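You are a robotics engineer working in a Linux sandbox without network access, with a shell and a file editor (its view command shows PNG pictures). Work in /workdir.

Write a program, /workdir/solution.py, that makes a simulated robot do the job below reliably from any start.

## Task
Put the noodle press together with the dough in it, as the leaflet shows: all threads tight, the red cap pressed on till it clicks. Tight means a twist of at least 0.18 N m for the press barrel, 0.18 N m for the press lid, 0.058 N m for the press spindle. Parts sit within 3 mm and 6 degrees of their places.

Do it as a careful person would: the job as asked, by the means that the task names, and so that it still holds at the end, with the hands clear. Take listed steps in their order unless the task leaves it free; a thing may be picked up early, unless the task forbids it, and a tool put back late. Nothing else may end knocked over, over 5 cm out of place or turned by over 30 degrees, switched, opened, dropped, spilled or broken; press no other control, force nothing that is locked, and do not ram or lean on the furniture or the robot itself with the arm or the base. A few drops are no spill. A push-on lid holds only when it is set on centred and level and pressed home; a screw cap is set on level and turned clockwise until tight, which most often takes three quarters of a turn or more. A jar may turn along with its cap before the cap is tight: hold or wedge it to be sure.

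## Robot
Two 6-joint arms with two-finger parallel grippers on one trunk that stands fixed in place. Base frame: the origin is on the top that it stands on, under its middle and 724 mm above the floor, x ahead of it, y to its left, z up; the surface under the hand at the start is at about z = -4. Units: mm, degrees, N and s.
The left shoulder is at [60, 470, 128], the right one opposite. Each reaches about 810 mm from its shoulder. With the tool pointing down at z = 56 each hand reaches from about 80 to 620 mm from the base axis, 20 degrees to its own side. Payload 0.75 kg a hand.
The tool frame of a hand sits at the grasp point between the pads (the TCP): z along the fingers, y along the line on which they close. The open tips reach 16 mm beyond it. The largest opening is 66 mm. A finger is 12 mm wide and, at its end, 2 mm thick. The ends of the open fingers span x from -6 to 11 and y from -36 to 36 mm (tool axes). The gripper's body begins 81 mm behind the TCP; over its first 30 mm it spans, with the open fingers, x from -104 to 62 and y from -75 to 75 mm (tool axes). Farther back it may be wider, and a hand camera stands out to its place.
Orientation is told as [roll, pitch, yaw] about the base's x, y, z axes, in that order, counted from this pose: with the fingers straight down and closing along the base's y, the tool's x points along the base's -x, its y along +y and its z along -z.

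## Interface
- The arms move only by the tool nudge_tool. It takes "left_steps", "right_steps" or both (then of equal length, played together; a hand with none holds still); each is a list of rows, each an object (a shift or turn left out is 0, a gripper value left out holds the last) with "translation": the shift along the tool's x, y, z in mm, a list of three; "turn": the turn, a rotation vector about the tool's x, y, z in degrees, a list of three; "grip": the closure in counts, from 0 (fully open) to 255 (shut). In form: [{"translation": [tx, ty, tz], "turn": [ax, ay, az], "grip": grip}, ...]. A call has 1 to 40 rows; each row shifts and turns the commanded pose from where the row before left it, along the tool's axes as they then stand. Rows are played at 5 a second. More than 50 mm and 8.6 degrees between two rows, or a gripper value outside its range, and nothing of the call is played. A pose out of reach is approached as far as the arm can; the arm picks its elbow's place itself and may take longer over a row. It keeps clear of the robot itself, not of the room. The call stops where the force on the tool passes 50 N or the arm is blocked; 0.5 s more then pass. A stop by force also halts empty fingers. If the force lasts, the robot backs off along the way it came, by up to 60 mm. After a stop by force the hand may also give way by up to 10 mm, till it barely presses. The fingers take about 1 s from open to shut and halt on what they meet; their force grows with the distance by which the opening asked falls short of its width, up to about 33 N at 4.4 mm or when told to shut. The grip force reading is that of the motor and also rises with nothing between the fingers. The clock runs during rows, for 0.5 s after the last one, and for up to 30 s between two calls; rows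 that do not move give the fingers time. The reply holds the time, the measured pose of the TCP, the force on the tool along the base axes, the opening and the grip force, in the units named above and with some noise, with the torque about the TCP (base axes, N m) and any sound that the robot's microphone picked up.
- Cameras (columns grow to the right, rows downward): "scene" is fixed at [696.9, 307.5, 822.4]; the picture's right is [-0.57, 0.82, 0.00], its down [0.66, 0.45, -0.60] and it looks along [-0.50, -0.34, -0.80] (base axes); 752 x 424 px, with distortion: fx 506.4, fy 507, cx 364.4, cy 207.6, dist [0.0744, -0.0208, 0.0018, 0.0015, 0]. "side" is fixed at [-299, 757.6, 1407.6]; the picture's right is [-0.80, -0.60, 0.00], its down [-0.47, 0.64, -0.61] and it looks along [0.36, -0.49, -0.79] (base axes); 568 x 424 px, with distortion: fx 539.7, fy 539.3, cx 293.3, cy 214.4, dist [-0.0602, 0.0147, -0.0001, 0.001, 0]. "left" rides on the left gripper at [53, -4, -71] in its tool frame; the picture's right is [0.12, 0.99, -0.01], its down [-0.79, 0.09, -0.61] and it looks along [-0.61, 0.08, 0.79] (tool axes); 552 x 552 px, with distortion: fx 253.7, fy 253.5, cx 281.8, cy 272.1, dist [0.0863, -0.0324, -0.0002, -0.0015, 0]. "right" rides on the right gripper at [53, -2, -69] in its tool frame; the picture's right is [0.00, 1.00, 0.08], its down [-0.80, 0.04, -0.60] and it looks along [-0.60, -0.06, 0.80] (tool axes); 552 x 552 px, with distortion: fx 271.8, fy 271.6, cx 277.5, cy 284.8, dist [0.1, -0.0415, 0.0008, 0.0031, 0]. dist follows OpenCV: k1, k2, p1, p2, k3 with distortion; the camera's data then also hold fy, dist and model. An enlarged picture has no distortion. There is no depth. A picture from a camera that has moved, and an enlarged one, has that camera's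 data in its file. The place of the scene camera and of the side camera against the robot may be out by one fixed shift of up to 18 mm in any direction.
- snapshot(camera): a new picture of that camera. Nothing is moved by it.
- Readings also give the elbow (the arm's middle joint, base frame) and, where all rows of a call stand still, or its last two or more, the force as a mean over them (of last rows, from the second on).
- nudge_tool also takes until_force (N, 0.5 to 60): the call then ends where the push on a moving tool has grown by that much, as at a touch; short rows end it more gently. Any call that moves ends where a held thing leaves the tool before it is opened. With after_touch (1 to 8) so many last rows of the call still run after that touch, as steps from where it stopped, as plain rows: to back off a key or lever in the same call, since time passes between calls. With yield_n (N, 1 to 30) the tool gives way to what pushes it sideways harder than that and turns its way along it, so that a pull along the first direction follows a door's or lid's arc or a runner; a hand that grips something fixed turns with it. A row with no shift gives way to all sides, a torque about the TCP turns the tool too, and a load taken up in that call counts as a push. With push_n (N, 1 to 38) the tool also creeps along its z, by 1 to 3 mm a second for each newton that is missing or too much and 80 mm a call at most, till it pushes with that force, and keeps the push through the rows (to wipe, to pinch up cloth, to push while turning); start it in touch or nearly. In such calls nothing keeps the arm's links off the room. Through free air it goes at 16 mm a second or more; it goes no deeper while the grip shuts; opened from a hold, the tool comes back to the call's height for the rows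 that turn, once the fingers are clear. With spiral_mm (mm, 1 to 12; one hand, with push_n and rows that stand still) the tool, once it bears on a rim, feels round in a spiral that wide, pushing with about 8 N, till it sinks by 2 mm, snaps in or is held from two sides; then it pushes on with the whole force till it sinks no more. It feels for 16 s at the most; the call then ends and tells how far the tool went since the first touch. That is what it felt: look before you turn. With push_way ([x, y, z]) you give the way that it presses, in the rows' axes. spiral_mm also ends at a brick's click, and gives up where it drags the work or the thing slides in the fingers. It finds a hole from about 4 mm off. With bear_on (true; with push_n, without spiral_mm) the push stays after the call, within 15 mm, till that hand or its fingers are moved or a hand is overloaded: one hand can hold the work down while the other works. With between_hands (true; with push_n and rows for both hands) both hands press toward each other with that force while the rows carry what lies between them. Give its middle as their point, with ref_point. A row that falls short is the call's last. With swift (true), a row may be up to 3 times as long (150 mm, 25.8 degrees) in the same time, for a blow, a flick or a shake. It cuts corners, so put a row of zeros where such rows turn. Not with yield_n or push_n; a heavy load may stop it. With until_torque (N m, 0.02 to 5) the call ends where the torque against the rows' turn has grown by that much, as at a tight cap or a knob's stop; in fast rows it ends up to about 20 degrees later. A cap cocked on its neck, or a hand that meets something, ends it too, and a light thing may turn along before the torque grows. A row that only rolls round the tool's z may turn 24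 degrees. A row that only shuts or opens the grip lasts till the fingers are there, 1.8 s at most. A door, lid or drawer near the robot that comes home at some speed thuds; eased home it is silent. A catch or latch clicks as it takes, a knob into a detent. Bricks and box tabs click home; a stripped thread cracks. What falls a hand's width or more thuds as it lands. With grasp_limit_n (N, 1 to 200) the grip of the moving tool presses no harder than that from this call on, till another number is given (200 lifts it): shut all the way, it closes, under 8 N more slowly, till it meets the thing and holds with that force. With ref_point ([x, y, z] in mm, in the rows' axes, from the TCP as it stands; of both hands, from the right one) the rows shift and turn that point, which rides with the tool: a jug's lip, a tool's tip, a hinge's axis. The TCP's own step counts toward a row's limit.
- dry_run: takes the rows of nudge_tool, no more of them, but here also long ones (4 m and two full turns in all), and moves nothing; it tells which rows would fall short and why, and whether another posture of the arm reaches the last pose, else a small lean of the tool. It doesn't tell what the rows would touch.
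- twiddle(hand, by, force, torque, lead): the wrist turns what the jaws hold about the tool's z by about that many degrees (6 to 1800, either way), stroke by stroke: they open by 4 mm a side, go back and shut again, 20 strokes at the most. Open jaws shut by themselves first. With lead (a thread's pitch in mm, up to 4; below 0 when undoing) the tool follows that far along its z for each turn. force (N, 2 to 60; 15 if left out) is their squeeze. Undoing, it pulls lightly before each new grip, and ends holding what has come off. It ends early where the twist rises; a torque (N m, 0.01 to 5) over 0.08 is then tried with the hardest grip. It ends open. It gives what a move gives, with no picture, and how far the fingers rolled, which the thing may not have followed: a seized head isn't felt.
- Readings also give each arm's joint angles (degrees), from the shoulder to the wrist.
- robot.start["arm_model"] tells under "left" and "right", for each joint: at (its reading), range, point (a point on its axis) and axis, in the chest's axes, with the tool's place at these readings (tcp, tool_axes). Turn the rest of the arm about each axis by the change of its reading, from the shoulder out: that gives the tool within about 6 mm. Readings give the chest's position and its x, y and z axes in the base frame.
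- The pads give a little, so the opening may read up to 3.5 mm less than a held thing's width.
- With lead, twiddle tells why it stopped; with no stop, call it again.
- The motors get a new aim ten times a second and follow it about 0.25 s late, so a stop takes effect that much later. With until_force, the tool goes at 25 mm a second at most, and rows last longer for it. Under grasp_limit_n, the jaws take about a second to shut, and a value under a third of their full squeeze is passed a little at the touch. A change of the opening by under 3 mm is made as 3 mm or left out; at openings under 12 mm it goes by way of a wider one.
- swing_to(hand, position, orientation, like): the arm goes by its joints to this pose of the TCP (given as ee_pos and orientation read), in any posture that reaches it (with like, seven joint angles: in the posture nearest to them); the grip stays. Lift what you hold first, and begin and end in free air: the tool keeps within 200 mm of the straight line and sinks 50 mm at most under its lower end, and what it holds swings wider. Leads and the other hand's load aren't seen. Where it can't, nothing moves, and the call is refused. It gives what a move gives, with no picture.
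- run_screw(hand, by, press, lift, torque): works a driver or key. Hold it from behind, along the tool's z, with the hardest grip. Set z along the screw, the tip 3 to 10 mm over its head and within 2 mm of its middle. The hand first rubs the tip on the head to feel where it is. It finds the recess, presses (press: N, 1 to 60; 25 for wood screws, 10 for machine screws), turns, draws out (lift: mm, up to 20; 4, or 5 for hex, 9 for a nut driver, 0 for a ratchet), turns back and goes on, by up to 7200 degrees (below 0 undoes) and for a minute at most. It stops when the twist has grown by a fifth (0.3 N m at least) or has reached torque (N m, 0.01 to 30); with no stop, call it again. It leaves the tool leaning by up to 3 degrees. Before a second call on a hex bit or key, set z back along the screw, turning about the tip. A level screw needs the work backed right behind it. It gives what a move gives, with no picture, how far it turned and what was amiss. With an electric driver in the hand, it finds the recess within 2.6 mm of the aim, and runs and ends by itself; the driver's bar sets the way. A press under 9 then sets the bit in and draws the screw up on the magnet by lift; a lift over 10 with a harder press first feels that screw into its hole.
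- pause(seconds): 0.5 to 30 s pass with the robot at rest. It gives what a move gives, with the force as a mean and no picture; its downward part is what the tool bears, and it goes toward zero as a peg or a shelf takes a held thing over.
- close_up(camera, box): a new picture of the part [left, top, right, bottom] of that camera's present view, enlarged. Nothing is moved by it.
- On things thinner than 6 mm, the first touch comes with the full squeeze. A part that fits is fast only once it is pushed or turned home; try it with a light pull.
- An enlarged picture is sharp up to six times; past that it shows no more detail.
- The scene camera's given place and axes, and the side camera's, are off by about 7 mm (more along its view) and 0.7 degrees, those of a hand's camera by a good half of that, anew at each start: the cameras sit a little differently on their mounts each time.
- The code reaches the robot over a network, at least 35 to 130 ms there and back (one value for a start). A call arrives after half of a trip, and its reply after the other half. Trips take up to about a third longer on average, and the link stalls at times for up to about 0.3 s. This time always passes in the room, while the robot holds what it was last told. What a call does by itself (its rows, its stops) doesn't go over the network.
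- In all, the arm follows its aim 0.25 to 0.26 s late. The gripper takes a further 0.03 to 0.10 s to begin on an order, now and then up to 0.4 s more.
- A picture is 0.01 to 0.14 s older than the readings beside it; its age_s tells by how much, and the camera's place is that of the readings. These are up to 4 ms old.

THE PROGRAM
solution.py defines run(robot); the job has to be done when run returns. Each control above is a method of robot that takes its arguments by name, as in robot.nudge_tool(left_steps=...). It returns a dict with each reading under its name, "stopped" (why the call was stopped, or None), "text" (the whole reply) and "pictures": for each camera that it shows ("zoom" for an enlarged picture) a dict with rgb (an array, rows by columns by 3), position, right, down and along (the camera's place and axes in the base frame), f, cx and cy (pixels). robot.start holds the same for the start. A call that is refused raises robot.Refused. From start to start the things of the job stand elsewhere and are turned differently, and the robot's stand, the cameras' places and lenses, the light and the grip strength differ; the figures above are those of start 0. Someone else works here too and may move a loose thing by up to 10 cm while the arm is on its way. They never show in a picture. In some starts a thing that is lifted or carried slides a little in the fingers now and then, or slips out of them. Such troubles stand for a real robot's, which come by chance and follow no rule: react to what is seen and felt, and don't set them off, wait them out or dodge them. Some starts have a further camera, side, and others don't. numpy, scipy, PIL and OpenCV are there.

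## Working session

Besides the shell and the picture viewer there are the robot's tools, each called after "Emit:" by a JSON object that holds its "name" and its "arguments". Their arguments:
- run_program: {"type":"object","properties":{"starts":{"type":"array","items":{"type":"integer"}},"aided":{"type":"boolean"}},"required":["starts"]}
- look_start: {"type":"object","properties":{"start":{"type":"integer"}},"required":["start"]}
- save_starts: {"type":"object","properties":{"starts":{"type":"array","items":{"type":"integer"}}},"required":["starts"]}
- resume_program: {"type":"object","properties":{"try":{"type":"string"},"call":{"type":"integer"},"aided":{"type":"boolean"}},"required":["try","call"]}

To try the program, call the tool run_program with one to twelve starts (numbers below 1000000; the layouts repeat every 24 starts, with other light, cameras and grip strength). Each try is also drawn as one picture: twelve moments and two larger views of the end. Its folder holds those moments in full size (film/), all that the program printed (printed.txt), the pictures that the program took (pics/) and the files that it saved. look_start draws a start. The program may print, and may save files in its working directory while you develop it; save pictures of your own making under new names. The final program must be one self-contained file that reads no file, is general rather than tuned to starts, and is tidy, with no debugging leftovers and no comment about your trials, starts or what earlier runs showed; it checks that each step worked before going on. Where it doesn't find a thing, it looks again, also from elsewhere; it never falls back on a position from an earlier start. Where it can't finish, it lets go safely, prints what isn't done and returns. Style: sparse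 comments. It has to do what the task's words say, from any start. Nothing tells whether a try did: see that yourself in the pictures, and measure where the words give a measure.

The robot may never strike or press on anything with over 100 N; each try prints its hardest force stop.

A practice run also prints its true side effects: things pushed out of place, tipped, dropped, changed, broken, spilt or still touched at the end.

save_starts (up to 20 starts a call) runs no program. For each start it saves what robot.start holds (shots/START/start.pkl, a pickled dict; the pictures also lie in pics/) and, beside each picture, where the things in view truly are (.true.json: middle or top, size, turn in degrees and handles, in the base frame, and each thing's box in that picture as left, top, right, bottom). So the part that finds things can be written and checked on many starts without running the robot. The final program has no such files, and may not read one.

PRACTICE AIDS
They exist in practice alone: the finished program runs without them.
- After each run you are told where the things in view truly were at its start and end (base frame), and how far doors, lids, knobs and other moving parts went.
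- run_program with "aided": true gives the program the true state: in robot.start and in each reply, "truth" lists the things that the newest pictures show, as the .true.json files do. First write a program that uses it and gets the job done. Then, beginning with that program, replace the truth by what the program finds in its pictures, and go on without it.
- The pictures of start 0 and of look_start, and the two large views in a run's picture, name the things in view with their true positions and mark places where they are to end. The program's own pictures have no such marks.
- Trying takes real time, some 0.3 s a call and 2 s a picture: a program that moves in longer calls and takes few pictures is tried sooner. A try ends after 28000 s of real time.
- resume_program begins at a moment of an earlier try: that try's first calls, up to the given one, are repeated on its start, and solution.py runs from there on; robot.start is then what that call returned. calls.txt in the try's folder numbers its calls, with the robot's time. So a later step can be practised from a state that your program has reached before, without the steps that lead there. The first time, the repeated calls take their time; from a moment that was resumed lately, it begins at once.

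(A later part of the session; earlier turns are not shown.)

```bash
cd /workdir && cat src/a_base.py src/b_shapes.py src/c_parts.py src/d_fit.py
```

```text
import math

import cv2
import numpy as np
from scipy.spatial.transform import Rotation

X, Y, Z = np.eye(3)
DOWN = np.diag([-1.0, 1.0, -1.0])


# ---------------------------------------------------------------- frames

def unit(v):
    return v / np.maximum(np.linalg.norm(v, axis=-1, keepdims=True), 1e-12)


def length(v):
    return float(np.linalg.norm(v))


def rot(vector):
    return cv2.Rodrigues(np.asarray(vector, float))[0]


def rotvec(matrix):
    return Rotation.from_matrix(matrix[:3, :3]).as_rotvec()


def frame(axes=None, at=(0, 0, 0)):
    m = np.eye(4)
    if axes is not None:
        m[:3, :3] = axes[:3, :3]
    m[:3, 3] = at
    return m


def shift(x=0.0, y=0.0, z=0.0):
    return frame(at=(x, y, z))


def turn(axis, degrees):
    return frame(rot(np.asarray(axis) * math.radians(degrees)))


def inv(m):
    return frame(m[:3, :3].T, -m[:3, :3].T @ m[:3, 3])


def carry(m, points):
    return np.asarray(points, float) @ m[:3, :3].T + m[:3, 3]


def moved(m, twist):
    """The frame shifted by twist[:3] and turned about its own origin by twist[3:]."""
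    return frame(rot(twist[3:6]) @ m[:3, :3], m[:3, 3] + twist[:3])


def difference(a, b):
    return np.r_[a[:3, 3] - b[:3, 3], rotvec(a[:3, :3] @ b[:3, :3].T)]


def angle_between(a, b):
    return math.degrees(math.atan2(length(np.cross(a, b)), float(np.dot(a, b))))


def heading(v):
    return math.degrees(math.atan2(v[1], v[0]))


def wrapped(degrees, period=360.0):
    return (degrees + period / 2) % period - period / 2


def swing(a, b):
    """The least rotation that takes direction a to direction b."""
    return turn(unit(np.cross(a, b)), angle_between(a, b))


# ---------------------------------------------------------------- shapes

class Lathe:
    """A solid of revolution, given by an anticlockwise outline of (radius, height)."""

    def __init__(self, outline, place=None, smooth=()):
        self.a = np.array(outline, float)
        self.d = np.roll(self.a, -1, axis=0) - self.a
        self.normal = unit(self.d[:, ::-1] * [1, -1])
        self.corner_normal = unit(self.normal + np.roll(self.normal, 1, axis=0))
        self.creases = [i for i, (r, _) in enumerate(self.a) if r > 0 and i not in smooth]
        self.place = np.eye(4) if place is None else place

    def edges(self, eye, step):
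        """Points, tangents, outward normals and outline positions of creases and silhouettes."""
        spot, phi, normal, upright = [], [], [], []
        far, toward = math.hypot(eye[0], eye[1]), math.atan2(eye[1], eye[0])
        for i, (r, z) in enumerate(self.a):
            count = int(np.clip(2 * math.pi * r / step, 12, 120)) if r > 0 else 0
            ring = (np.arange(count) + 0.37 * i) * 2 * math.pi / max(count, 1)
            if i not in self.creases:
                facing = np.c_[far * np.cos(ring - toward) - r, 0 * ring + eye[2] - z] @ self.normal[[i - 1, i]].T
                ring = ring[facing.prod(axis=1) < 0]
            spot += [i] * len(ring)
            phi += list(ring)
            normal += [self.corner_normal[i]] * len(ring)
            upright += [False] * len(ring)
        for i, (a, d, n) in enumerate(zip(self.a, self.d, self.normal)):
            reach = n[0] * a[0] + n[1] * (a[1] - eye[2])
            if n[0] > 0.05 and abs(reach) < n[0] * far:
                count = max(1, round(length(d) / step))
                for side in (-1, 1):
                    spot += list(i + (np.arange(count) + 0.5) / count)
                    phi += [toward + side * math.acos(reach / (n[0] * far))] * count
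                    normal += [n] * count
                    upright += [True] * count
        spot, phi = np.array(spot, float), np.array(phi)
        out = np.c_[np.cos(phi), np.sin(phi), 0 * phi]
        along = spun(unit(self.d[spot.astype(int)]), out)
        tangents = np.where(np.array(upright)[:, None], along, np.cross(Z, out))
        return spun(self.outline_at(spot), out), tangents, spun(np.array(normal), out), spot

    def outline_at(self, spot):
        return self.a[spot.astype(int)] + self.d[spot.astype(int)] * (spot % 1)[:, None]

    def on_outline(self, r, z):
        r, z = r - self.a[:, 0], z - self.a[:, 1]
        along = (r * self.d[:, 0] + z * self.d[:, 1]) / (self.d ** 2).sum(1)
        return (along >= 0) & (along <= 1) & (abs(r * self.normal[:, 0] + z * self.normal[:, 1]) < 0.01)

    def hides(self, points, eye):
        (x, y, z), (dx, dy, dz) = points.T[:, :, None], (eye - points).T[:, :, None]
        nr, nz = self.normal.T
        rest = (self.normal * self.a).sum(1) - nz * z
        a = nr ** 2 * (dx * dx + dy * dy) - (nz * dz) ** 2 + 1e-9
        b = nr ** 2 * (x * dx + y * dy) + rest * nz * dz
        root = np.sqrt(np.maximum(b * b - a * (nr ** 2 * (x * x + y * y) - rest ** 2), 0))
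        t = np.array([-b - root, -b + root]) / a
        hit = (t > 0) & (t < 1) & self.on_outline(np.hypot(x + t * dx, y + t * dy), z + t * dz)
        return hit.any(axis=(0, 2))


class Square(Lathe):
    """Like a Lathe, but of square section; the outline gives half the width."""

    FACES = np.array([X, Y, -X, -Y])

    def edges(self, eye, step):
        rows = []
        for out in self.FACES:
            side = np.cross(Z, out)
            for i in self.creases:
                (r, z), (nr, nz) = self.a[i], self.corner_normal[i]
                for u in np.linspace(-0.8, 0.8, max(3, round(2 * r / step))):
                    rows.append((r * (out + u * side) + z * Z, side, nr * out + nz * Z, i))
            for i, (a, d, n) in enumerate(zip(self.a, self.d, self.normal)):
                if a[0] > 0 and abs(n[0]) > 0.9:
                    for u in np.linspace(0.1, 0.9, max(3, round(length(d) / step))):
                        r, z = a + u * d
                        rows.append((r * (out + side) + z * Z, Z, n[0] * (out + side), i + u))
        return tuple(np.array(column, float) for column in zip(*rows))

    def hides(self, points, eye):
        (x, y, z), (dx, dy, dz) = points.T[:, :, None], (eye - points).T[:, :, None]
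        nr, nz = self.normal.T
        r, dr = np.array([x, y, -x, -y]), np.array([dx, dy, -dx, -dy])
        t = ((self.normal * self.a).sum(1) - nr * r - nz * z) / (nr * dr + nz * dz + 1e-9)
        wide = np.maximum(abs(x + t * dx), abs(y + t * dy))
        return ((t > 0) & (t < 1) & self.on_outline(wide, z + t * dz)).any(axis=(0, 2))


class Fingers:
    """The outline of both fingers as the hand's own camera sees it, in the tool frame."""

    CORNERS = np.array([[16.27, 18.98, -24], [8.49, 1.68, 15.09], [8.56, 0.01, 15.04],
                        [-1.19, -0.11, 14.79], [-22.61, 5.85, -44]])
    place = np.eye(4)

    def __init__(self, gap):
        self.sides = [(self.CORNERS + Y * gap / 2) * [1, side, 1] for side in (-1, 1)]

    def edges(self, eye, step):
        rows = [(a + u * (b - a), unit(b - a), Z, 0)
                for side in self.sides for a, b, count in zip(side, side[1:], (24, 2, 12, 24))
                for u in np.linspace(0, 1, count + 2)[1:-1]]
        return tuple(np.array(column, float) for column in zip(*rows))

    def hides(self, points, eye):
        return np.zeros(len(points), bool)

    def cover(self, view, tool):
        for side in self.sides:
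            p = view.project(carry(tool, side))
            p[[0, 4]] = p[[1, 3]] + 12000 * unit(p[[0, 4]] - p[[1, 3]])
            cv2.fillPoly(view.free, [np.int32(p)], 0)
            cv2.polylines(view.free, [np.int32(p)], False, 0, 7)


def spun(rz, out):
    return out * rz[:, :1] + Z * rz[:, 1:]


class Body:
    """A shape, which is a list of solids, at a pose and a scale."""

    def __init__(self, solids, pose, scale):
        self.solids, self.pose, self.scale = solids, pose, scale

    def local(self, solid, points):
        return carry(inv(solid.place), carry(inv(self.pose), points) / self.scale)

    def hides(self, points, eye):
        return np.any([s.hides(self.local(s, points), self.local(s, eye)) for s in self.solids], axis=0)

    def edges(self, eye, step):
        """Points and tangents of the edges that can be seen from eye."""
        found = []
        for k, solid in enumerate(self.solids):
            points, tangents, normals, spot = solid.edges(self.local(solid, eye), step)
            axes = (self.pose @ solid.place)[:3, :3].T
            points = carry(self.pose, carry(solid.place, points) * self.scale)
            found.append((points, tangents @ axes, normals @ axes, spot + 100 * k))
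        points, tangents, normals, spot = map(np.concatenate, zip(*found))
        seen = ~self.hides(points + 0.08 * normals, eye)
        return points[seen], tangents[seen], spot[seen]


# ---------------------------------------------------------------- the press's shapes, at full scale

STAND = [Lathe([(54, 0), (70, 0), (72, 3.3), (72, 10), (70.05, 13.1), (53.95, 13.1), (51.95, 10.4), (51.95, 3.3)],
               smooth=(0, 1)),
         Lathe([(19, 54.3), (35.9, 54.3), (35.9, 62), (26.3, 62), (26.3, 72), (25.2, 74), (23.7, 72.7), (23.7, 70),
                (19, 70)], smooth=(4, 7))]
DIE = [Lathe([(0, 0), (22, 0), (22.9, 0.9), (22.9, 9.1), (22.05, 10), (0, 10)], smooth=(1,))]
BARREL = [Lathe([(28.1, 0), (30.5, 0), (30.5, 15), (28.5, 17.1), (27, 17.1), (27, 82.8), (26.9, 94.3), (26.1, 95),
                 (24.7, 95), (23.6, 94), (23.6, 12.1), (27.1, 12.1), (27.1, 1)])]
DOUGH = [Lathe([(0, 0), (14, 0), (18, 2), (20, 6), (20.2, 25), (20.2, 44), (18.3, 48), (15.5, 50), (0, 50)],
               smooth=range(9))]
PISTON = [Lathe([(0, 0), (21.9, 0), (22.9, 1), (22.9, 10.9), (21.9, 12), (7, 12), (7, 24.9), (6, 26), (0, 26)],
                smooth=(1,))]
LID = [Lathe([(27.2, 0), (31, 0), (31, 15.9), (29, 18), (13, 18), (12.9, 29.9), (7.8, 30), (6.5, 28.8), (6.5, 12),
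              (27.2, 12)], smooth=(8,))]
SPINDLE = [Lathe([(0, 0), (5.4, 0), (6, 0.6), (6, 55), (10.9, 55), (10.9, 67), (0, 67)], smooth=(1,)),
           Lathe([(0, 80.5), (3, 80.5), (3, 89.9), (2, 91), (0, 91)], smooth=(1,)),
           Square([(0, 67.2), (4.4, 67.2), (4.4, 80.4), (0, 80.4)])]
HANDLE = [Square([(5.35, -7), (10.4, -7), (10.4, 7), (5.35, 7)], shift(z=7))] + [
    Lathe([(0, 10.4), (4.1, 10.4), (4.1, 26), (6.7, 26), (6.7, 64), (4.8, 66), (0, 66)], shift(z=7) @ turn(Y, way))
    for way in (90, -90)]
CAP = [Lathe([(0, 0), (9.6, 0), (9.55, 11.6), (6.2, 14.8), (3.5, 16), (0, 16)], smooth=(3, 4))]


# ---------------------------------------------------------------- fitting shapes to edges

class View:
    """A picture without distortion, with the camera's pose and a mask of what the fingers leave free."""

    def __init__(self, rgb, f, centre, pose, free=None):
        self.rgb, self.f, self.centre, self.pose = rgb, f, np.array(centre, float), pose
        self.free = np.ones(rgb.shape[:2], np.uint8) if free is None else free
        self.log = np.log(rgb.astype(np.float32) + 25)
        self.blurs = {}

    @property
    def eye(self):
        return self.pose[:3, 3]

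    def project(self, points):
        p = (np.asarray(points, float) - self.eye) @ self.pose[:3, :3]
        return p[..., :2] / np.maximum(p[..., 2:], 1e-3) * self.f + self.centre

    def rays(self, pixels):
        p = (np.asarray(pixels, float) - self.centre) / self.f
        return np.concatenate([p, np.ones_like(p[..., :1])], axis=-1) @ self.pose[:3, :3].T

    def on_level(self, pixels, z):
        rays = self.rays(pixels)
        return self.eye + rays * (z - self.eye[2]) / np.minimum(rays[..., 2:], -1e-3)

    def shows(self, points):
        return lookup(self.free, self.project(points)) > 0

    def pixel_size(self, point):
        return float((point - self.eye) @ self.pose[:3, 2]) / self.f

    def blurred(self, sigma):
        if sigma not in self.blurs:
            self.blurs[sigma] = cv2.GaussianBlur(self.log, (0, 0), sigma)
        return self.blurs[sigma]

    def slants(self, sigma):
        """At each pixel, the doubled angle of the edge there as a vector, short where the edge is faint."""
        if -sigma not in self.blurs:
            dy, dx = np.gradient(self.blurred(0.7 * sigma), axis=(0, 1))
            power = (dx * dx + dy * dy).sum(2, keepdims=True) + (0.04 / sigma) ** 2
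            field = np.dstack([(dx * dx - dy * dy).sum(2), (2 * dx * dy).sum(2)]) / power
            self.blurs[-sigma] = cv2.GaussianBlur(field, (0, 0), 0.7 * sigma) * self.free[..., None]
        return self.blurs[-sigma]

    def crossings(self, pixels, normals, reach, most=8):
        """Offsets and strengths of the sharp edges met along each normal."""
        pitch = max(1, round(reach / 14))
        offsets = np.arange(-math.ceil(reach / pitch) - 3, math.ceil(reach / pitch) + 4) * pitch
        line = pixels[:, None] + offsets[:, None] * normals[:, None]
        image, aside = self.blurred(0.6 * pitch), normals[:, None, ::-1] * [pitch, -pitch]
        profile = np.mean([cv2.remap(image, np.float32(line + k * aside), None, cv2.INTER_LINEAR,
                                     borderMode=cv2.BORDER_REPLICATE) for k in (-3, -1.5, 0, 1.5, 3)], axis=0)
        slope = np.gradient(profile, axis=1)
        tint = slope - slope.mean(axis=2, keepdims=True)
        slope = np.sqrt((slope ** 2 + 3 * tint ** 2).mean(axis=2))
        sharp = slope - cv2.erode(slope, np.ones((1, 7), np.uint8))
        left, mid, right = slope[:, :-2], slope[:, 1:-1], slope[:, 2:]
        peak = (mid > left) & (mid >= right) & (lookup(self.free, line[:, 1:-1]) > 0)
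        strength = peak * sharp[:, 1:-1] ** 2 / (sharp[:, 1:-1] ** 2 + 0.018 ** 2)
        at = offsets[1:-1] + peak * pitch * (right - left) / np.maximum(2 * (2 * mid - left - right), 1e-9)
        best = np.argsort(-strength, axis=1)[:, :most]
        return np.take_along_axis(at, best, 1), np.take_along_axis(strength, best, 1)


def lookup(image, pixels):
    u, v = np.moveaxis(np.rint(np.clip(pixels, -1, 1e5)).astype(int), -1, 0)
    inside = (u >= 0) & (v >= 0) & (u < image.shape[1]) & (v < image.shape[0])
    return image[v * inside, u * inside] * inside.reshape(inside.shape + (1,) * (image.ndim - 2))


def outline(view, body, others=(), spacing=6.0):
    """The body's unhidden edge points, with their pixels and their normals in the picture."""
    step = max(0.8, spacing * abs(view.pixel_size(body.pose[:3, 3])))
    points, tangents, spot = body.edges(view.eye, step)
    seen = view.shows(points)
    for other in others:
        seen[seen] = ~other.hides(points[seen] + 0.3 * unit(view.eye - points[seen]), view.eye)
    points, pixels = points[seen], view.project(points[seen])
    normals = unit(view.project(points + 0.01 * tangents[seen]) - pixels)[:, ::-1] * [1, -1]
    return points, pixels, normals, spot[seen]


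def agreement(view, body, shifts, sigma, others=(), most=120):
    """How well the body's outline agrees with the view's edges, for each of many shifts."""
    points, _, normals, _ = outline(view, body, others)
    if len(points) < 10:
        return np.zeros(len(shifts))
    some = np.linspace(0, len(points) - 1, min(most, len(points))).astype(int)
    nx, ny = normals[some].T
    found = lookup(view.slants(sigma), view.project(points[some] + shifts[:, None]))
    return (found * np.c_[nx * nx - ny * ny, 2 * nx * ny]).sum(2).mean(1)


def level_grid(reach, pitch):
    steps = np.arange(-math.ceil(reach / pitch), math.ceil(reach / pitch) + 1) * pitch
    return np.stack(np.meshgrid(steps, steps, [0.0]), -1).reshape(-1, 3)


class Fit:
    """Finds the x, within spread of zero, for which the bodies place(x) lie best on the views' edges."""

    def __init__(self, views, place, spread, others=(), rounds=(1, 0.5, 0.2, 0.05), paired=False):
        self.views, self.place, self.others, self.paired = views, place, list(others), paired
        self.spread = np.array(spread, float)
        self.u = np.zeros(len(spread))
        self.support, self.count = 0.0, 0
        self.random = np.random.default_rng(0)
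        for share in rounds:
            self.improve(share)
        self.x = self.u * self.spread
        self.bodies = place(self.x)

    def measure(self, share):
        bodies = self.place(self.u * self.spread)
        nudged = [self.place((self.u + 1e-3 * e) * self.spread) for e in np.eye(len(self.u))]
        for k, body in enumerate(bodies):
            for view in [self.views[k]] if self.paired else self.views:
                points, pixels, normals, _ = outline(view, body, bodies[:k] + bodies[k + 1:] + self.others)
                if len(points) < 5:
                    continue
                local = carry(inv(body.pose), points) / body.scale
                slope = np.array([((view.project(carry(b[k].pose, local * b[k].scale)) - pixels) * normals).sum(1)
                                  for b in nudged]).T * 1e3
                wobble = share * math.sqrt((slope ** 2).sum(1).mean())
                at, strength = view.crossings(pixels, normals, min(2.5 * wobble + 3, 60))
                blur = max(0.7, 0.2 * wobble, 0.1 / view.pixel_size(points.mean(0)))
                yield slope / blur, at / blur, strength

    def improve(self, share):
        found = list(self.measure(share))
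        if not found:
            self.support, self.count = 0.0, 0
            return
        slope, at, strength = map(np.concatenate, zip(*found))
        size = len(self.u)
        trust = min(0.5, 80 / len(at))

        def match(steps, width):
            return strength * np.exp(-0.5 * ((at - (steps @ slope.T)[..., None]) / width) ** 2)

        def merit(steps, width):
            return trust * match(steps, width).max(2).sum(1) - 0.25 * ((self.u + steps) ** 2).sum(1)

        steps = self.random.normal(0, share, (150 if share > 0.1 else 5, size))
        steps = np.vstack([np.zeros(size), steps[np.argsort(-merit(steps, 2.0))[:11]]])
        for width in (2.0, 2.0, 1.6, 1.3, 1.0, 1.0, 1.0):
            weights = match(steps, width)
            weights /= weights.sum(2, keepdims=True) + 0.25
            total = weights.sum(2)
            stiffness = trust * (slope.T * total[:, None]) @ slope
            pull = trust * (weights * at).sum(2) @ slope - 0.5 * self.u
            steps = np.linalg.solve(stiffness + 0.5 * np.eye(size), pull[..., None])[..., 0]
        best = int(np.argmax(merit(steps, 1.0)))
        self.u = self.u + steps[best]
        self.support, self.count = float(match(steps[best:best + 1], 1.5).max(2).mean()), len(at)
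        self.covariance = np.linalg.inv(stiffness[best] + 0.01 * np.eye(size)) * np.outer(self.spread, self.spread)


def fit_rigid(views, bodies, centre, spread, others=()):
    """Fit the bodies as one, shifting them along and turning them about the axes of centre."""
    def motion(x):
        return centre @ moved(np.eye(4), x) @ inv(centre)

    fit = Fit(views, lambda x: [Body(b.solids, motion(x) @ b.pose, b.scale) for b in bodies], spread, others,
              rounds=(1, 0.6, 0.3, 0.12, 0.05))
    fit.motion = motion(fit.x)
    return fit
```

```bash
cd /workdir && cat src/e_arm.py src/f_calib.py
```

```text
# ---------------------------------------------------------------- arms

LINKS = np.array([[0, 0, 0], [0, 0, 0], [59.55, 0, 300], [0, 0, 200], [0, 0, 100], [0, 0, 199.72]])
JOINT_AXES = (Z, Y, Y, Z, Y, Z)
JOINT_LOW = np.radians([-170, -23, 26, -130, 14, -171])
JOINT_HIGH = np.radians([170, 66, 165, 130, 123, 171])
USUAL_JOINTS = np.radians([0, 20, 70, 0, 90, 0])
# Prior spread of joint offsets, joint gains, sag per N m, base shift and camera mount.
ERROR_SPREAD = np.r_[np.radians([2, 1, 1, 4, 2.5, 1.5]), [0.003] * 6, np.radians([0.03, 0.1]),
                     [1.5] * 3, [0.4, 0.3, 0.6], np.radians([0.1] * 3)]
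WIDEST = 66.0


class Trouble(Exception):
    """A step did not go as planned."""


class Kinematics:
    """One arm's chain, as its motors read it and, with the estimated errors, as it truly stands."""

    def __init__(self, shoulder):
        self.shoulder = shoulder
        self.errors = np.zeros(len(ERROR_SPREAD))

    def forward(self, q):
        axes, at, lines = np.eye(3), self.shoulder, []
        for link, axis, angle in zip(LINKS, JOINT_AXES, q):
            at = at + axes @ link
            axes = axes @ rot(axis * angle)
            lines.append((axes @ axis, at))
        return frame(axes, at), *np.swapaxes(lines, 0, 1)

    def inverse(self, pose, roll=0.0):
        wrist = pose[:3, 3] - LINKS[5, 2] * pose[:3, 2] - self.shoulder
        upper, fore, far = length(LINKS[2]), 300.0, length(wrist)
        crook = math.atan2(LINKS[2, 0], LINKS[2, 2])
        bend = math.acos(min(1.0, (far ** 2 - upper ** 2 - fore ** 2) / (2 * upper * fore)))
        lean = math.acos(wrist[2] / far) - math.atan2(fore * math.sin(bend), upper + fore * math.cos(bend))
        waist = math.atan2(wrist[1], wrist[0])
        m = (rot(Z * waist) @ rot(Y * (lean + bend))).T @ pose[:3, :3]
        return np.array([waist, lean - crook, bend + crook, math.atan2(m[1, 2], m[0, 2]),
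                         math.acos(np.clip(m[2, 2], -1, 1)),
                         roll + wrapped(math.atan2(m[2, 1], -m[2, 0]) - roll, 2 * math.pi)])

    def jacobian(self, q, point):
        _, axes, origins = self.forward(q)
        return np.hstack([np.cross(axes, point - origins), axes]).T

    def gravity(self, q, load=0.0):
        pose, axes, o = self.forward(q)
        centres = np.array([0.3 * o[1] + 0.7 * o[2], (o[2] + o[3]) / 2, (o[3] + o[4]) / 2,
                            carry(pose, [-8, 0, -116]), o[5]])
        weights = 0.00981 * np.array([0.8, 0.32, 0.41, 0.72, load]) * (np.arange(1, 6) >= np.arange(6)[:, None])
        lever = weights @ centres - weights.sum(1)[:, None] * o
        return lever[:, 0] * axes[:, 1] - lever[:, 1] * axes[:, 0]

    def error_terms(self, q, load):
        return np.hstack([np.eye(6), np.diag(q - USUAL_JOINTS), np.diag(self.gravity(q, load) - 4)[:, 1:3]])

    def true_pose(self, q, load=0.0):
        return shift(*self.errors[14:17]) @ self.forward(q + self.error_terms(q, load) @ self.errors[:14])[0]

    def true_inverse(self, pose, roll=0.0, load=0.0):
        q = self.inverse(shift(*-self.errors[14:17]) @ pose, roll)
        return q - self.error_terms(q - self.errors[:6], load) @ self.errors[:14]

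    def lag(self, q, load):
        """How far the joints' aims have to lead them: against gravity, and either way against friction."""
        torque = self.gravity(q, load)
        return (-np.radians([0, 0.165, 0.14, 0.5, 0.5, 0] * torque),
                np.radians([0.27, 0.12 + 0.075 * abs(torque[1]), 0.42, 0.07, 0.05, 0.25]))


def within_limits(q, margin=0.0):
    return bool(np.all(q > JOINT_LOW + math.radians(margin)) and np.all(q < JOINT_HIGH - math.radians(margin)))


def dense(stops):
    return np.vstack([stops[0]] + [np.linspace(a, b, 2 + int((abs(b - a) * [20, 20, 20, 8, 8, 6]).max()))[1:]
                                   for a, b in zip(stops, stops[1:])])


def row(step):
    return {"translation": step[:3, 3].tolist(), "turn": np.degrees(rotvec(step)).tolist()}


class Arm(Kinematics):
    def __init__(self, robot, name):
        start, model = robot.start, robot.start["arm_model"][name]
        chest = frame(np.array(start["chest axes"]).T, start["chest position"])
        super().__init__(np.round(chest[:3, 3]) + model["point"][1])
        self.robot, self.name, self.side = robot, name, np.sign(self.shoulder[1])
        self.lens = start["pictures"].get(name) or robot.snapshot(camera=name)["pictures"][name]
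        tool = chest @ frame(np.array(model["tool_axes"]).T, model["tcp"])
        self.given_mount = inv(frame(rot(rotvec(tool)), tool[:3, 3])) @ camera_pose(self.lens)
        self.mount = self.given_mount
        self.load, self.held = 0.0, None
        self.read(start)
        self.forget_aim()

    def read(self, reply):
        self.reply = reply
        self.gap = reply[self.name + "_finger_gap"]
        axes = Rotation.from_euler("xyz", reply[self.name + "_orientation"], degrees=True).as_matrix() @ DOWN
        pose = frame(axes, reply[self.name + "_ee_pos"])
        q = np.radians(np.delete(reply[self.name + "_joint angles"], 2))
        q[[0, 3, 5]] *= -self.side
        weight = np.repeat([1 / 0.08, 1 / 0.0007], 3)
        self.q = q + np.linalg.lstsq(np.vstack([self.jacobian(q, pose[:3, 3]) * weight[:, None], np.eye(6) / 0.0005]),
                                     np.r_[difference(pose, self.forward(q)[0]) * weight, np.zeros(6)], rcond=None)[0]
        return reply

    @property
    def tool(self):
        return self.true_pose(self.q, self.load)

    @property
    def camera(self):
        return self.tool @ moved(self.mount, self.errors[17:])

    def joints_for(self, pose, roll=None):
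        return self.true_inverse(pose, self.q[5] if roll is None else roll, self.load)

    def play(self, rows, **options):
        self.read(self.robot.nudge_tool(**{self.name + "_steps": rows}, **options))
        if self.reply["stopped"] or "push_n" in options:
            self.forget_aim()
        return self.reply

    def forget_aim(self):
        self.aim, self.unsure = self.q + self.lag(self.q, self.load)[0], True

    def steer(self, aims, still=1, **options):
        """Play rows through these joint aims."""
        poses = [self.forward(q)[0] for q in [self.aim, *aims]]
        rows = [row(inv(a) @ b) for a, b in zip(poses, poses[1:])] + [{}] * still
        self.aim = aims[-1]
        for first in range(0, len(rows), 40):
            if self.play(rows[first:first + 40], **options)["stopped"]:
                raise Trouble(f"the {self.name} arm was stopped: {self.reply['stopped']}")

    def follow(self, path, speed=30.0, free=True):
        """Follow a path of joint readings, at most speed mm a row, easing in and out."""
        path = dense([self.q, *path])
        poses = [self.forward(q)[0] for q in path]
        steps = np.array([difference(b, a) for a, b in zip(poses, poses[1:])])
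        cost = np.maximum(np.linalg.norm(steps[:, :3], axis=1) / speed, np.linalg.norm(steps[:, 3:], axis=1) / 0.125)
        cost = np.r_[0, np.cumsum(cost + 1e-6)]
        pace = np.convolve(np.ones(math.ceil(cost[-1])), np.ones(3 if cost[-1] * speed > 12 else 2))
        marks = np.cumsum(pace) / pace.sum() * cost[-1]
        aims, last = [], self.q
        sag, friction = self.lag(last, self.load)
        way = np.clip((self.aim - last - sag) / friction, -1, 1)
        for q in np.array([np.interp(marks, cost, joint) for joint in path.T]).T:
            sag, friction = self.lag(q, self.load)
            way, last = np.clip(way + 6 * (q - last) / friction, -1, 1), q
            aims.append(q + sag + 0.95 * way * friction)
        self.steer(aims)
        if free:
            self.learn_aim(poses[-1])

    def learn_aim(self, expected):
        """The commanded pose cannot be read, so it is tracked by where free moves end."""
        miss = difference(self.forward(self.q)[0], expected)
        self.unsure |= length(miss[:3]) > 5 or length(miss[3:]) > 0.025
        miss *= 1 if self.unsure else np.repeat([0.4, 0.15], 3)
        self.aim, self.unsure = self.inverse(moved(self.forward(self.aim)[0], miss), self.aim[5]), False

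    def line(self, start, goal, roll):
        step = difference(goal, start)
        path = []
        for share in np.linspace(0, 1, 2 + int(length(step[:3]) / 12 + length(step[3:]) / 0.1))[1:]:
            path.append(self.joints_for(moved(start, share * step), roll))
            roll = path[-1][5]
        return path

    def glide(self, goal, speed=12.0, free=True):
        self.follow(self.line(self.tool, goal, self.q[5]), speed, free)

    def miss(self, goal, point):
        return difference(goal @ shift(*point), self.tool @ shift(*point))

    def settle(self, goal, point, across, height, tries=6):
        """Come down to the goal. The joints stick on short moves, so a miss is mended by a new approach."""
        for attempt in range(tries):
            if attempt:
                self.glide(shift(z=9) @ goal, 6, free=False)
            self.glide(goal, 6 if attempt else 10)
            miss, slack = self.miss(goal, point), 1 + 0.12 * attempt
            if length(miss[:2]) < across * slack and abs(miss[2]) < height * slack and length(miss[3:]) < 0.02:
                return True
        return False

    def relax(self):
        self.steer([self.q + self.lag(self.q, self.load)[0]], still=0)

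    def set_gap(self, gap, force=200):
        grip = int(np.clip(round(255 * (1 - gap / WIDEST)), 0, 255))
        self.play([{"grip": grip}, {}, {}], grasp_limit_n=force)

    def snap(self, points=None):
        """A picture from the hand's camera, enlarged round the given points."""
        lens, size = self.lens, self.lens["rgb"].shape[0]
        box = [0, 0, size, size]
        if points is not None:
            p = carry(inv(self.camera), points)
            p = np.clip(p[:, :2] / np.maximum(p[:, 2:], 5), -1.15, 1.15)
            r = np.minimum((p ** 2).sum(1, keepdims=True), 1.3)
            p = p * (1 + lens["dist"][0] * r + lens["dist"][1] * r * r) * lens["f"] + [lens["cx"], lens["cy"]]
            side = int(np.clip(np.ptp(p, axis=0).max(), size / 5, size))
            left, top = np.clip((p.min(0) + p.max(0) - side) / 2, 0, size - side).astype(int).tolist()
            box = [left, top, left + side, top + side]
        picture = self.robot.close_up(camera=self.name, box=box)["pictures"]["zoom"]
        self.q = self.inverse(camera_pose(picture) @ inv(self.given_mount), self.q[5])
        view = View(picture["rgb"], picture["f"], (picture["cx"], picture["cy"]), self.camera)
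        Fingers(self.gap).cover(view, self.tool)
        return view


def camera_pose(picture):
    axes = np.array([picture["right"], picture["down"], picture["along"]]).T
    return frame(rot(rotvec(axes)), picture["position"])


# ---------------------------------------------------------------- calibration

def calibrate_mount(arm):
    """Find the camera's true place on the hand from the outline of the fingers at two openings."""
    shots = []
    for gap in (24.0, WIDEST):
        arm.set_gap(gap)
        view = arm.snap(carry(arm.tool, [[4, -62, 0], [4, 62, 0]]))
        shots.append((View(view.rgb, view.f, view.centre, arm.given_mount), Fingers(arm.gap)))
    mount, support = fit_mount(shots, arm.given_mount)
    if support < 0.6:
        raise Trouble(f"the {arm.name} camera does not show its fingers clearly")
    arm.mount = mount


def fit_mount(shots, given):
    grid = np.stack(np.meshgrid(*[np.arange(-n, n + 1, 1.0) for n in (14, 12, 18)]), -1).reshape(-1, 3)
    merit = -1e-4 * (grid ** 2).sum(1)
    for view, fingers in shots:
        points, _, normals, _ = outline(view, Body([fingers], np.eye(4), 1.0))
        normals *= 4 * np.sign(points[:, 1:2])
        grey, pixels = view.blurred(1.5).mean(2), view.project(points[::2] + grid[:, None])
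        merit += np.clip(lookup(grey, pixels - normals[::2]) - lookup(grey, pixels + normals[::2]), -0.4, 0.4).mean(1)
    eye, offset = frame(at=given[:3, 3]), shift(*grid[np.argmax(merit)])

    def hand(x):
        return offset @ moved(eye, x) @ inv(eye)

    spread = np.repeat([1.5, 0.005], 3)
    fit = Fit([view for view, _ in shots], lambda x: [Body([f], hand(x), 1.0) for _, f in shots], spread, paired=True)
    return inv(hand(fit.x)) @ given, fit.support


class Calibration:
    """Both arms' errors, the parts' scale and the board's height, from sightings of things upright on the board."""

    def __init__(self, arms):
        self.arms, self.sightings = arms, []
        self.scale, self.board = 0.955, 7.0

    def add(self, arm, mark, pose, height, covariance):
        """pose is that of the point which lies height (unscaled) above the foot of the thing called mark."""
        seen = inv(arm.camera) @ pose
        seen[:3, 3] /= self.scale
        noise = covariance[:5, :5] + np.diag([0.3, 0.3, 0.4, 0.003, 0.003]) ** 2
        self.sightings.append((arm, arm.q, arm.error_terms(arm.q, arm.load), mark, seen, height,
                               np.linalg.inv(np.linalg.cholesky(noise))))

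    def doubt(self, arm):
        """Roughly by how many radians the arm's camera may still be misjudged."""
        return 0.05 / (1 + sum(sighting[0] is arm for sighting in self.sightings)) ** 1.5

    def linearised(self, sighting, marks):
        arm, q, terms, mark, seen, height, whiten = sighting
        size = len(ERROR_SPREAD)
        q = q + terms @ arm.errors[:14]
        tool = arm.forward(q)[0]
        camera = tool @ moved(arm.mount, arm.errors[17:])
        pose = camera @ frame(seen, seen[:3, 3] * self.scale)
        ray, axes = pose[:3, 3] - camera[:3, 3], tool[:3, :3]
        slope = np.zeros((6, 2 * size + 2 + 2 * len(marks)))
        own = slope[:, self.arms.index(arm) * size:]
        own[:, :14] = arm.jacobian(q, pose[:3, 3]) @ terms
        own[:3, 14:23] = np.hstack([np.eye(3), axes, np.cross(axes.T, ray).T])
        own[3:, 20:23] = axes
        slope[:3, 2 * size:2 * size + 2] = np.c_[ray / self.scale - height * Z, -Z]
        slope[:2, 2 * size + 2 + 2 * marks.index(mark):][:, :2] = -np.eye(2)
        miss = np.r_[pose[:3, 3] + arm.errors[14:17] - (self.board + height * self.scale) * Z, -pose[1, 2], pose[0, 2]]
        return whiten @ slope[:5], whiten @ miss

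    def solve(self, rounds=1):
        marks = list(dict.fromkeys(s[3] for s in self.sightings))
        spread = np.r_[ERROR_SPREAD, ERROR_SPREAD, 0.025, 6.0, [1e4] * 2 * len(marks)]
        size = len(ERROR_SPREAD)
        for _ in range(rounds):
            slope, miss = map(np.array, zip(*[self.linearised(s, marks) for s in self.sightings]))
            slope *= spread
            now = np.r_[self.arms[0].errors, self.arms[1].errors, self.scale - 0.955, self.board - 7.0,
                        np.zeros(2 * len(marks))] / spread
            weight = np.ones(len(miss))
            for _ in range(6):
                a = (slope * weight[:, None, None]).reshape(-1, len(now))
                step = -np.linalg.solve(a.T @ a + np.eye(len(now)), a.T @ (miss * weight[:, None]).ravel() + now)
                self.misses = ((miss + slope @ step) ** 2).sum(1)
                weight = (1 + self.misses / 12) ** -0.5
            step *= spread
            for k, arm in enumerate(self.arms):
                arm.errors = arm.errors + step[k * size:(k + 1) * size]
            self.scale += step[2 * size]
            self.board += step[2 * size + 1]
```

```bash
cd /workdir && cat src/g_world.py src/h_sight.py src/i_hands.py
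```

```text
# ---------------------------------------------------------------- the parts and the room between them

TIP = np.array([3.0, 0.0, 15.0])


class Part:
    """A part is held where it is width wide, with the fingertips at the height tips; seat is its height in the press."""

    def __init__(self, name, solids, tips, width, seat, mass, force=200):
        self.name, self.solids, self.tips, self.width = name, solids, tips, width
        self.seat, self.mass, self.force = seat, mass, force
        self.hull = [(s.place, s.a[:, 0].max() * (1.3 if isinstance(s, Square) else 1), *np.sort(s.a[:, 1])[[0, -1]])
                     for s in solids]
        self.cloud = np.vstack([carry(place, ring(radius, z, 10)) for place, radius, low, high in self.hull
                                for z in np.linspace(low, high, 2 + int((high - low) / 30))])
        self.radius, self.height = np.hypot(*self.cloud.T[:2]).max(), self.cloud[:, 2].max()
        self.anchor, self.moves = None, 0

    def put(self, arm, pose, held=False):
        """Note the pose relative to the arm, so that it gains from later calibration."""
        self.anchor = arm, None if held else arm.q, arm.load, inv(arm.tool) @ pose

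    @property
    def pose(self):
        arm, q, load, relative = self.anchor
        return (arm.tool if q is None else arm.true_pose(q, load)) @ relative


def ring(radius, z, count):
    angles = np.arange(count) * 2 * math.pi / count
    return np.c_[radius * np.cos(angles), radius * np.sin(angles), np.full(count, z)]


def block(xs, ys, zs):
    return np.stack(np.meshgrid(xs, ys, zs), -1).reshape(-1, 3).astype(float)


def finger_cloud(gap):
    slices = [block(np.linspace(-1.5 - 0.37 * d, 9 + 0.2 * d, 3), gap / 2 + np.linspace(0, 2 + 0.44 * d, 2), [15.5 - d])
              for d in (0, 8, 18, 30, 45, 60, 78)]
    return np.vstack([points * [1, side, 1] for points in slices for side in (-1, 1)])


PALM = np.vstack([block(np.linspace(-40, 62, 6), np.linspace(-75, 75, 9), [-81, -111]),
                  block([-104, -83, -62], np.linspace(-40, 40, 5), [-81, -111, -140]),
                  block([-45, 0, 45], [-45, 0, 45], [-140, -170, -200]),
                  block([42, 66], [-14, 14], [-68])])


def hull_distance(points, hull):
    """The least distance from the points to cylinders, each given as frame, radius, low and high end."""
    least = math.inf
    for place, radius, low, high in hull:
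        x, y, z = carry(inv(place), points).T
        out, along = np.hypot(x, y) - radius, np.maximum(low - z, z - high)
        least = min(least, np.where((out > 0) & (along > 0), np.hypot(out, along), np.maximum(out, along)).min())
    return least


class Bench:
    """Where everything is, and how the arms get about between the things."""

    def __init__(self, robot):
        self.arms = self.left, self.right = [Arm(robot, "left"), Arm(robot, "right")]
        self.calibration = Calibration(self.arms)
        self.parts = [Part("stand", STAND, 65.5, 52.6, 0, 0.3), Part("die", DIE, 4.5, 45.8, 70, 0.05),
                      Part("barrel", BARREL, 73, 54, 62, 0.12), Part("dough", DOUGH, 37, 40.4, 80, 0.06, force=3),
                      Part("piston", PISTON, 15.5, 14, 131, 0.02), Part("lid", LID, 21, 26, 145, 0.06),
                      Part("spindle", SPINDLE, 57.5, 21.8, 157, 0.05), Part("handle", HANDLE, 4.5, 20.8, 224, 0.05),
                      Part("cap", CAP, 4, 19.2, 238, 0.0)]
        (self.stand, self.die, self.barrel, self.dough, self.piston, self.lid, self.spindle, self.handle,
         self.cap) = self.parts
        self.press = [self.stand]
        self.board = shift(318, -28)

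    @property
    def scale(self):
        return self.calibration.scale

    @property
    def level(self):
        return self.calibration.board

    def body(self, part, pose=None):
        return Body(part.solids, part.pose if pose is None else pose, self.scale)

    def cloud(self, part, pose=None):
        return carry(part.pose if pose is None else pose, part.cloud * self.scale)

    def middle(self, part, pose=None):
        return carry(part.pose if pose is None else pose, Z * part.height * self.scale / 2)

    def hull(self, part, pose=None):
        pose, s = part.pose if pose is None else pose, self.scale
        legs = [(pose, 66 * s, 0, 42 * s), (pose, 50 * s, 0, 54 * s)] * (part is self.stand)
        return [(pose @ frame(m, m[:3, 3] * s), r * s, low * s, high * s) for m, r, low, high in part.hull] + legs

    def others(self, *but):
        return [part for part in self.parts if part.anchor and part not in but]

    def obstacles(self, *but):
        post = (shift(), 50, 0, 600)
        return [post] + [cylinder for part in self.others(*but) for cylinder in self.hull(part)]

    def clearance(self, points, obstacles):
        """The least distance from the points to the obstacles and to the leaflet, which leans behind the board."""
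        x, y, z = carry(inv(self.board), points).T
        leaflet = np.maximum(0.9 * (170 * self.scale - x) + 0.43 * z, abs(y) - 250)
        return min(hull_distance(points, obstacles), leaflet.min())

    def arm_cloud(self, arm, q, hand):
        origins = arm.forward(q)[2]
        forearm = np.linspace(origins[2], origins[4], 8)[2:, None] + 32 * np.array([X, -X, Y, -Y, -Z])
        return np.vstack([carry(arm.true_pose(q, arm.load), hand), *forearm])

    def hand_cloud(self, arm):
        held = [carry(inv(arm.tool), self.cloud(arm.held))] if arm.held else []
        return np.vstack([PALM, finger_cloud(arm.gap), *held])

    def raised(self, arm, q, hand, floor):
        """Joints with the hand lifted above floor, and drawn in as far as its reach asks for."""
        pose = arm.forward(q)[0]
        pose[2, 3] += max(0, floor - carry(pose, hand)[:, 2].min())
        wrist = carry(pose, -LINKS[5]) - arm.shoulder
        pose[:2, 3] -= unit(wrist[:2]) * max(0, length(wrist[:2]) - math.sqrt(max(595 ** 2 - wrist[2] ** 2, 9e4)))
        return np.clip(arm.inverse(pose, q[5]), JOINT_LOW, JOINT_HIGH)

    def travel(self, arm, goal):
        """Go to these joints by the lowest way that leaves room."""
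        hand, obstacles, ways = self.hand_cloud(arm), self.obstacles(arm.held), []

        def room(path):
            points = np.vstack([self.arm_cloud(arm, q, hand) for q in path])
            return min(self.clearance(points, obstacles), points[:, 2].min() - self.level)

        wanted = min(25, room([arm.q, goal]) - 2)
        far = np.linalg.norm(carry(arm.tool, hand) - carry(arm.true_pose(goal), hand), axis=1).min() > 60
        for floor in (0, 70, 115, 150, 190, 230, 280)[2 * far:]:
            path = dense([arm.q, *(self.raised(arm, q, hand, self.level + floor) for q in (arm.q, goal)), goal])
            ways.append((room(path), path))
            if ways[-1][0] >= wanted:
                break
        clear, path = max(ways, key=lambda way: way[0])
        if clear < min(wanted - 3, 3):
            raise Trouble(f"the {arm.name} arm has no free way")
        arm.follow(path, 28 if arm.held else 40)

    def park(self, arm):
        rest = np.radians([-8 * arm.side, -15, 100, 0, 95, 0])
        if abs(arm.q - rest).max() > 0.1:
            self.travel(arm, rest)


# ---------------------------------------------------------------- looking

def upright(pose):
    return frame(swing(pose[:3, 2], Z) @ pose, pose[:3, 3])


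def lying(pose):
    return abs(pose[2, 2]) < 0.5


class Watcher(Bench):
    """Finds and measures the parts with the hands' cameras."""

    def picture(self, arm, points, margin):
        sideways = np.vstack([arm.camera[:3, :2].T, -arm.camera[:3, :2].T])
        return arm.snap((points + margin * sideways[:, None]).reshape(-1, 3))

    def resting(self, part):
        pose = part.pose
        if part is self.handle or lying(pose):
            return pose
        half = shift(z=part.height * self.scale / 2)
        return upright(pose @ half) @ inv(half)

    def locate(self, arm, part, reach=6.0):
        """Measure a part that is within reach mm of where it is thought to be."""
        pose = self.resting(part)
        view = self.picture(arm, self.cloud(part, pose), reach + 3)
        others = [self.body(other) for other in self.others(part)]
        pitch = max(1.0, reach / 20)
        shifts, sigma = level_grid(reach, pitch), 0.8 * pitch / abs(view.pixel_size(self.middle(part)))
        pose = shift(*shifts[np.argmax(agreement(view, self.body(part, pose), shifts, min(sigma, 8), others))]) @ pose
        doubt = self.calibration.doubt(arm)
        spread = np.r_[1.0, 1.0, 1.5 + 80 * doubt, [0.012 + doubt] * 3]
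        if part is self.handle or lying(pose):
            spread[3:] += 0.04
        fit = fit_rigid([view], [self.body(part, pose)], shift(*self.middle(part, pose)), spread, others)
        if fit.support < 0.45 or fit.count < 40:
            return False
        part.put(arm, fit.bodies[0].pose)
        if part in (self.stand, self.die, self.piston, self.lid) and part not in self.press[1:] and fit.support > 0.55:
            self.calibration.add(arm, (part.name, part.moves), part.pose @ shift(z=part.height * self.scale / 2),
                                 part.height / 2, fit.covariance)
            self.calibration.solve(2)
        return True

    def measure_held(self, arm):
        """Measure how the held part sits between the fingers."""
        part = arm.held
        view = self.picture(arm, self.cloud(part), 8)
        fit = fit_rigid([view], [self.body(part)], arm.tool @ shift(*TIP), [1.5, 1.0, 2.0, 0.03, 0.06, 0.03])
        if fit.support < 0.45:
            return False
        part.put(arm, fit.bodies[0].pose, held=True)
        return True

    def vantages(self, arm, part):
        """Joints from which the camera sees the part, with the direction of each view."""
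        middle, hand, obstacles, found = self.middle(part), self.hand_cloud(arm), self.obstacles(arm.held), []
        outward = heading(middle - arm.shoulder)
        for yaw in range(-150, 151, 30):
            for lean in (0, 15, 30, 45):
                pose = (shift(*middle) @ turn(Z, outward) @ turn(Y, -lean) @ turn(Z, yaw) @ frame(DOWN)
                        @ shift(-5, 0, -65 - 0.6 * part.radius - 0.5 * part.height))
                q = arm.joints_for(pose, 0)
                if within_limits(q, 2) and self.clearance(self.arm_cloud(arm, q, hand), obstacles) > 30:
                    eye = carry(pose, arm.mount[:3, 3])
                    if hull_distance(np.linspace(middle, eye, 20), self.obstacles(part)) > 10:
                        found.append((q, unit(middle - eye)))
                        break
        return found


# ---------------------------------------------------------------- taking and setting down

class Handler(Watcher):
    """Takes parts from the board and sets them down again."""

    site = None

    def hand_at(self, pose, hold, yaw):
        height, tilt, depth = hold
        return (pose @ shift(z=height * self.scale) @ turn(Z, yaw) @ turn(Y, tilt) @ frame(DOWN)
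                @ shift(*(Z * depth - TIP)))

    def opening(self, part):
        return min(WIDEST, part.width * self.scale + 16)

    def rise(self, part):
        return part.height - part.tips + 25

    def rate(self, arm, pose, hand, obstacles, rise):
        """A mark for bringing the hand down to this pose; below zero it cannot be done."""
        low = arm.joints_for(pose, 0)
        if not within_limits(low, 4) or not within_limits(arm.joints_for(shift(z=rise) @ pose, low[5]), 2):
            return -100.0
        points = self.arm_cloud(arm, low, hand)
        room = min(self.clearance(points, obstacles), carry(pose, PALM)[:, 2].min() - self.level - 10) - 3
        strain = 0.1 * abs(low[5]) + 0.5 * max(0, 0.9 - low[2]) + max(0, 0.5 - low[4])
        return min(room, 18) / (1 + strain)

    def grasps(self, arm, part, hold, pose=None, ghosts=()):
        """The best mark and yaw for taking the part with this hold."""
        pose = self.grasp_frame(part) if pose is None else pose
        yaws = [0 if hold[1] > 0 else 180] if lying(pose) else (0, 180) if part is self.handle else range(0, 360, 20)
        hand, obstacles = np.vstack([PALM, finger_cloud(self.opening(part))]), self.obstacles(part) + list(ghosts)
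        return max((self.rate(arm, self.hand_at(pose, hold, yaw), hand, obstacles, self.rise(part)), yaw)
                   for yaw in yaws)

    def grasp_frame(self, part):
        pose = self.resting(part)
        if lying(pose):
            return pose @ turn(Z, heading(pose[2, :2]))
        return pose

    def take(self, arm, part, hold):
        self.park(self.arms[arm is self.left])
        mark, yaw = self.grasps(arm, part, hold)
        if mark < 0:
            raise Trouble(f"there is no room to take the {part.name}")
        arm.set_gap(self.opening(part))
        self.travel(arm, arm.joints_for(shift(z=self.rise(part)) @ self.hand_at(self.grasp_frame(part), hold, yaw), 0))
        if not self.locate(arm, part, 12) and not self.locate(arm, part, 40):
            raise Trouble(f"the {part.name} is not where it was")
        goal = self.hand_at(self.grasp_frame(part), hold, yaw)
        arm.glide(shift(z=12) @ goal)
        arm.settle(goal, TIP, 1.0, 1.2)
        arm.set_gap(0, part.force)
        if abs(arm.gap + 1.5 - part.width * self.scale) > 4:
            raise Trouble(f"the fingers did not close on the {part.name}")
        held = inv(arm.tool) @ self.grasp_frame(part)
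        held[1, 3] -= carry(held, Z * hold[0] * self.scale)[1]
        arm.held, arm.load, part.moves = part, part.mass, part.moves + 1
        part.put(arm, arm.tool @ held, held=True)
        arm.glide(shift(z=25) @ arm.tool, 8)
        if not self.measure_held(arm):
            raise Trouble(f"the {part.name} is not in the hand")

    def placing(self, arm, part, grip, spot):
        """The best mark and tool pose for standing the part at this spot."""
        hand, obstacles = np.vstack([PALM, finger_cloud(self.opening(part))]), self.obstacles(part)
        marks = [(self.rate(arm, shift(*spot) @ turn(Z, yaw) @ inv(grip), hand, obstacles, self.rise(part)), yaw)
                 for yaw in range(0, 360, 20)]
        return max(marks)[0], shift(*spot) @ turn(Z, max(marks)[1]) @ inv(grip)

    def set_down(self, arm, spot):
        part = arm.held
        mark, goal = self.placing(arm, part, inv(arm.tool) @ part.pose, spot)
        if mark < 0:
            raise Trouble(f"there is no room to set the {part.name} down")
        self.travel(arm, arm.joints_for(shift(z=25) @ goal, 0))
        arm.glide(shift(z=8) @ goal, 8)
        arm.glide(shift(z=-3) @ goal, 3, free=False)
        self.let_go(arm)

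    def let_go(self, arm, gap=None):
        part = arm.held
        part.put(arm, part.pose)
        arm.held, arm.load = None, 0.0
        arm.relax()
        arm.set_gap(gap or self.opening(part))
        arm.glide(arm.tool @ shift(z=-self.rise(part)), 8)
```

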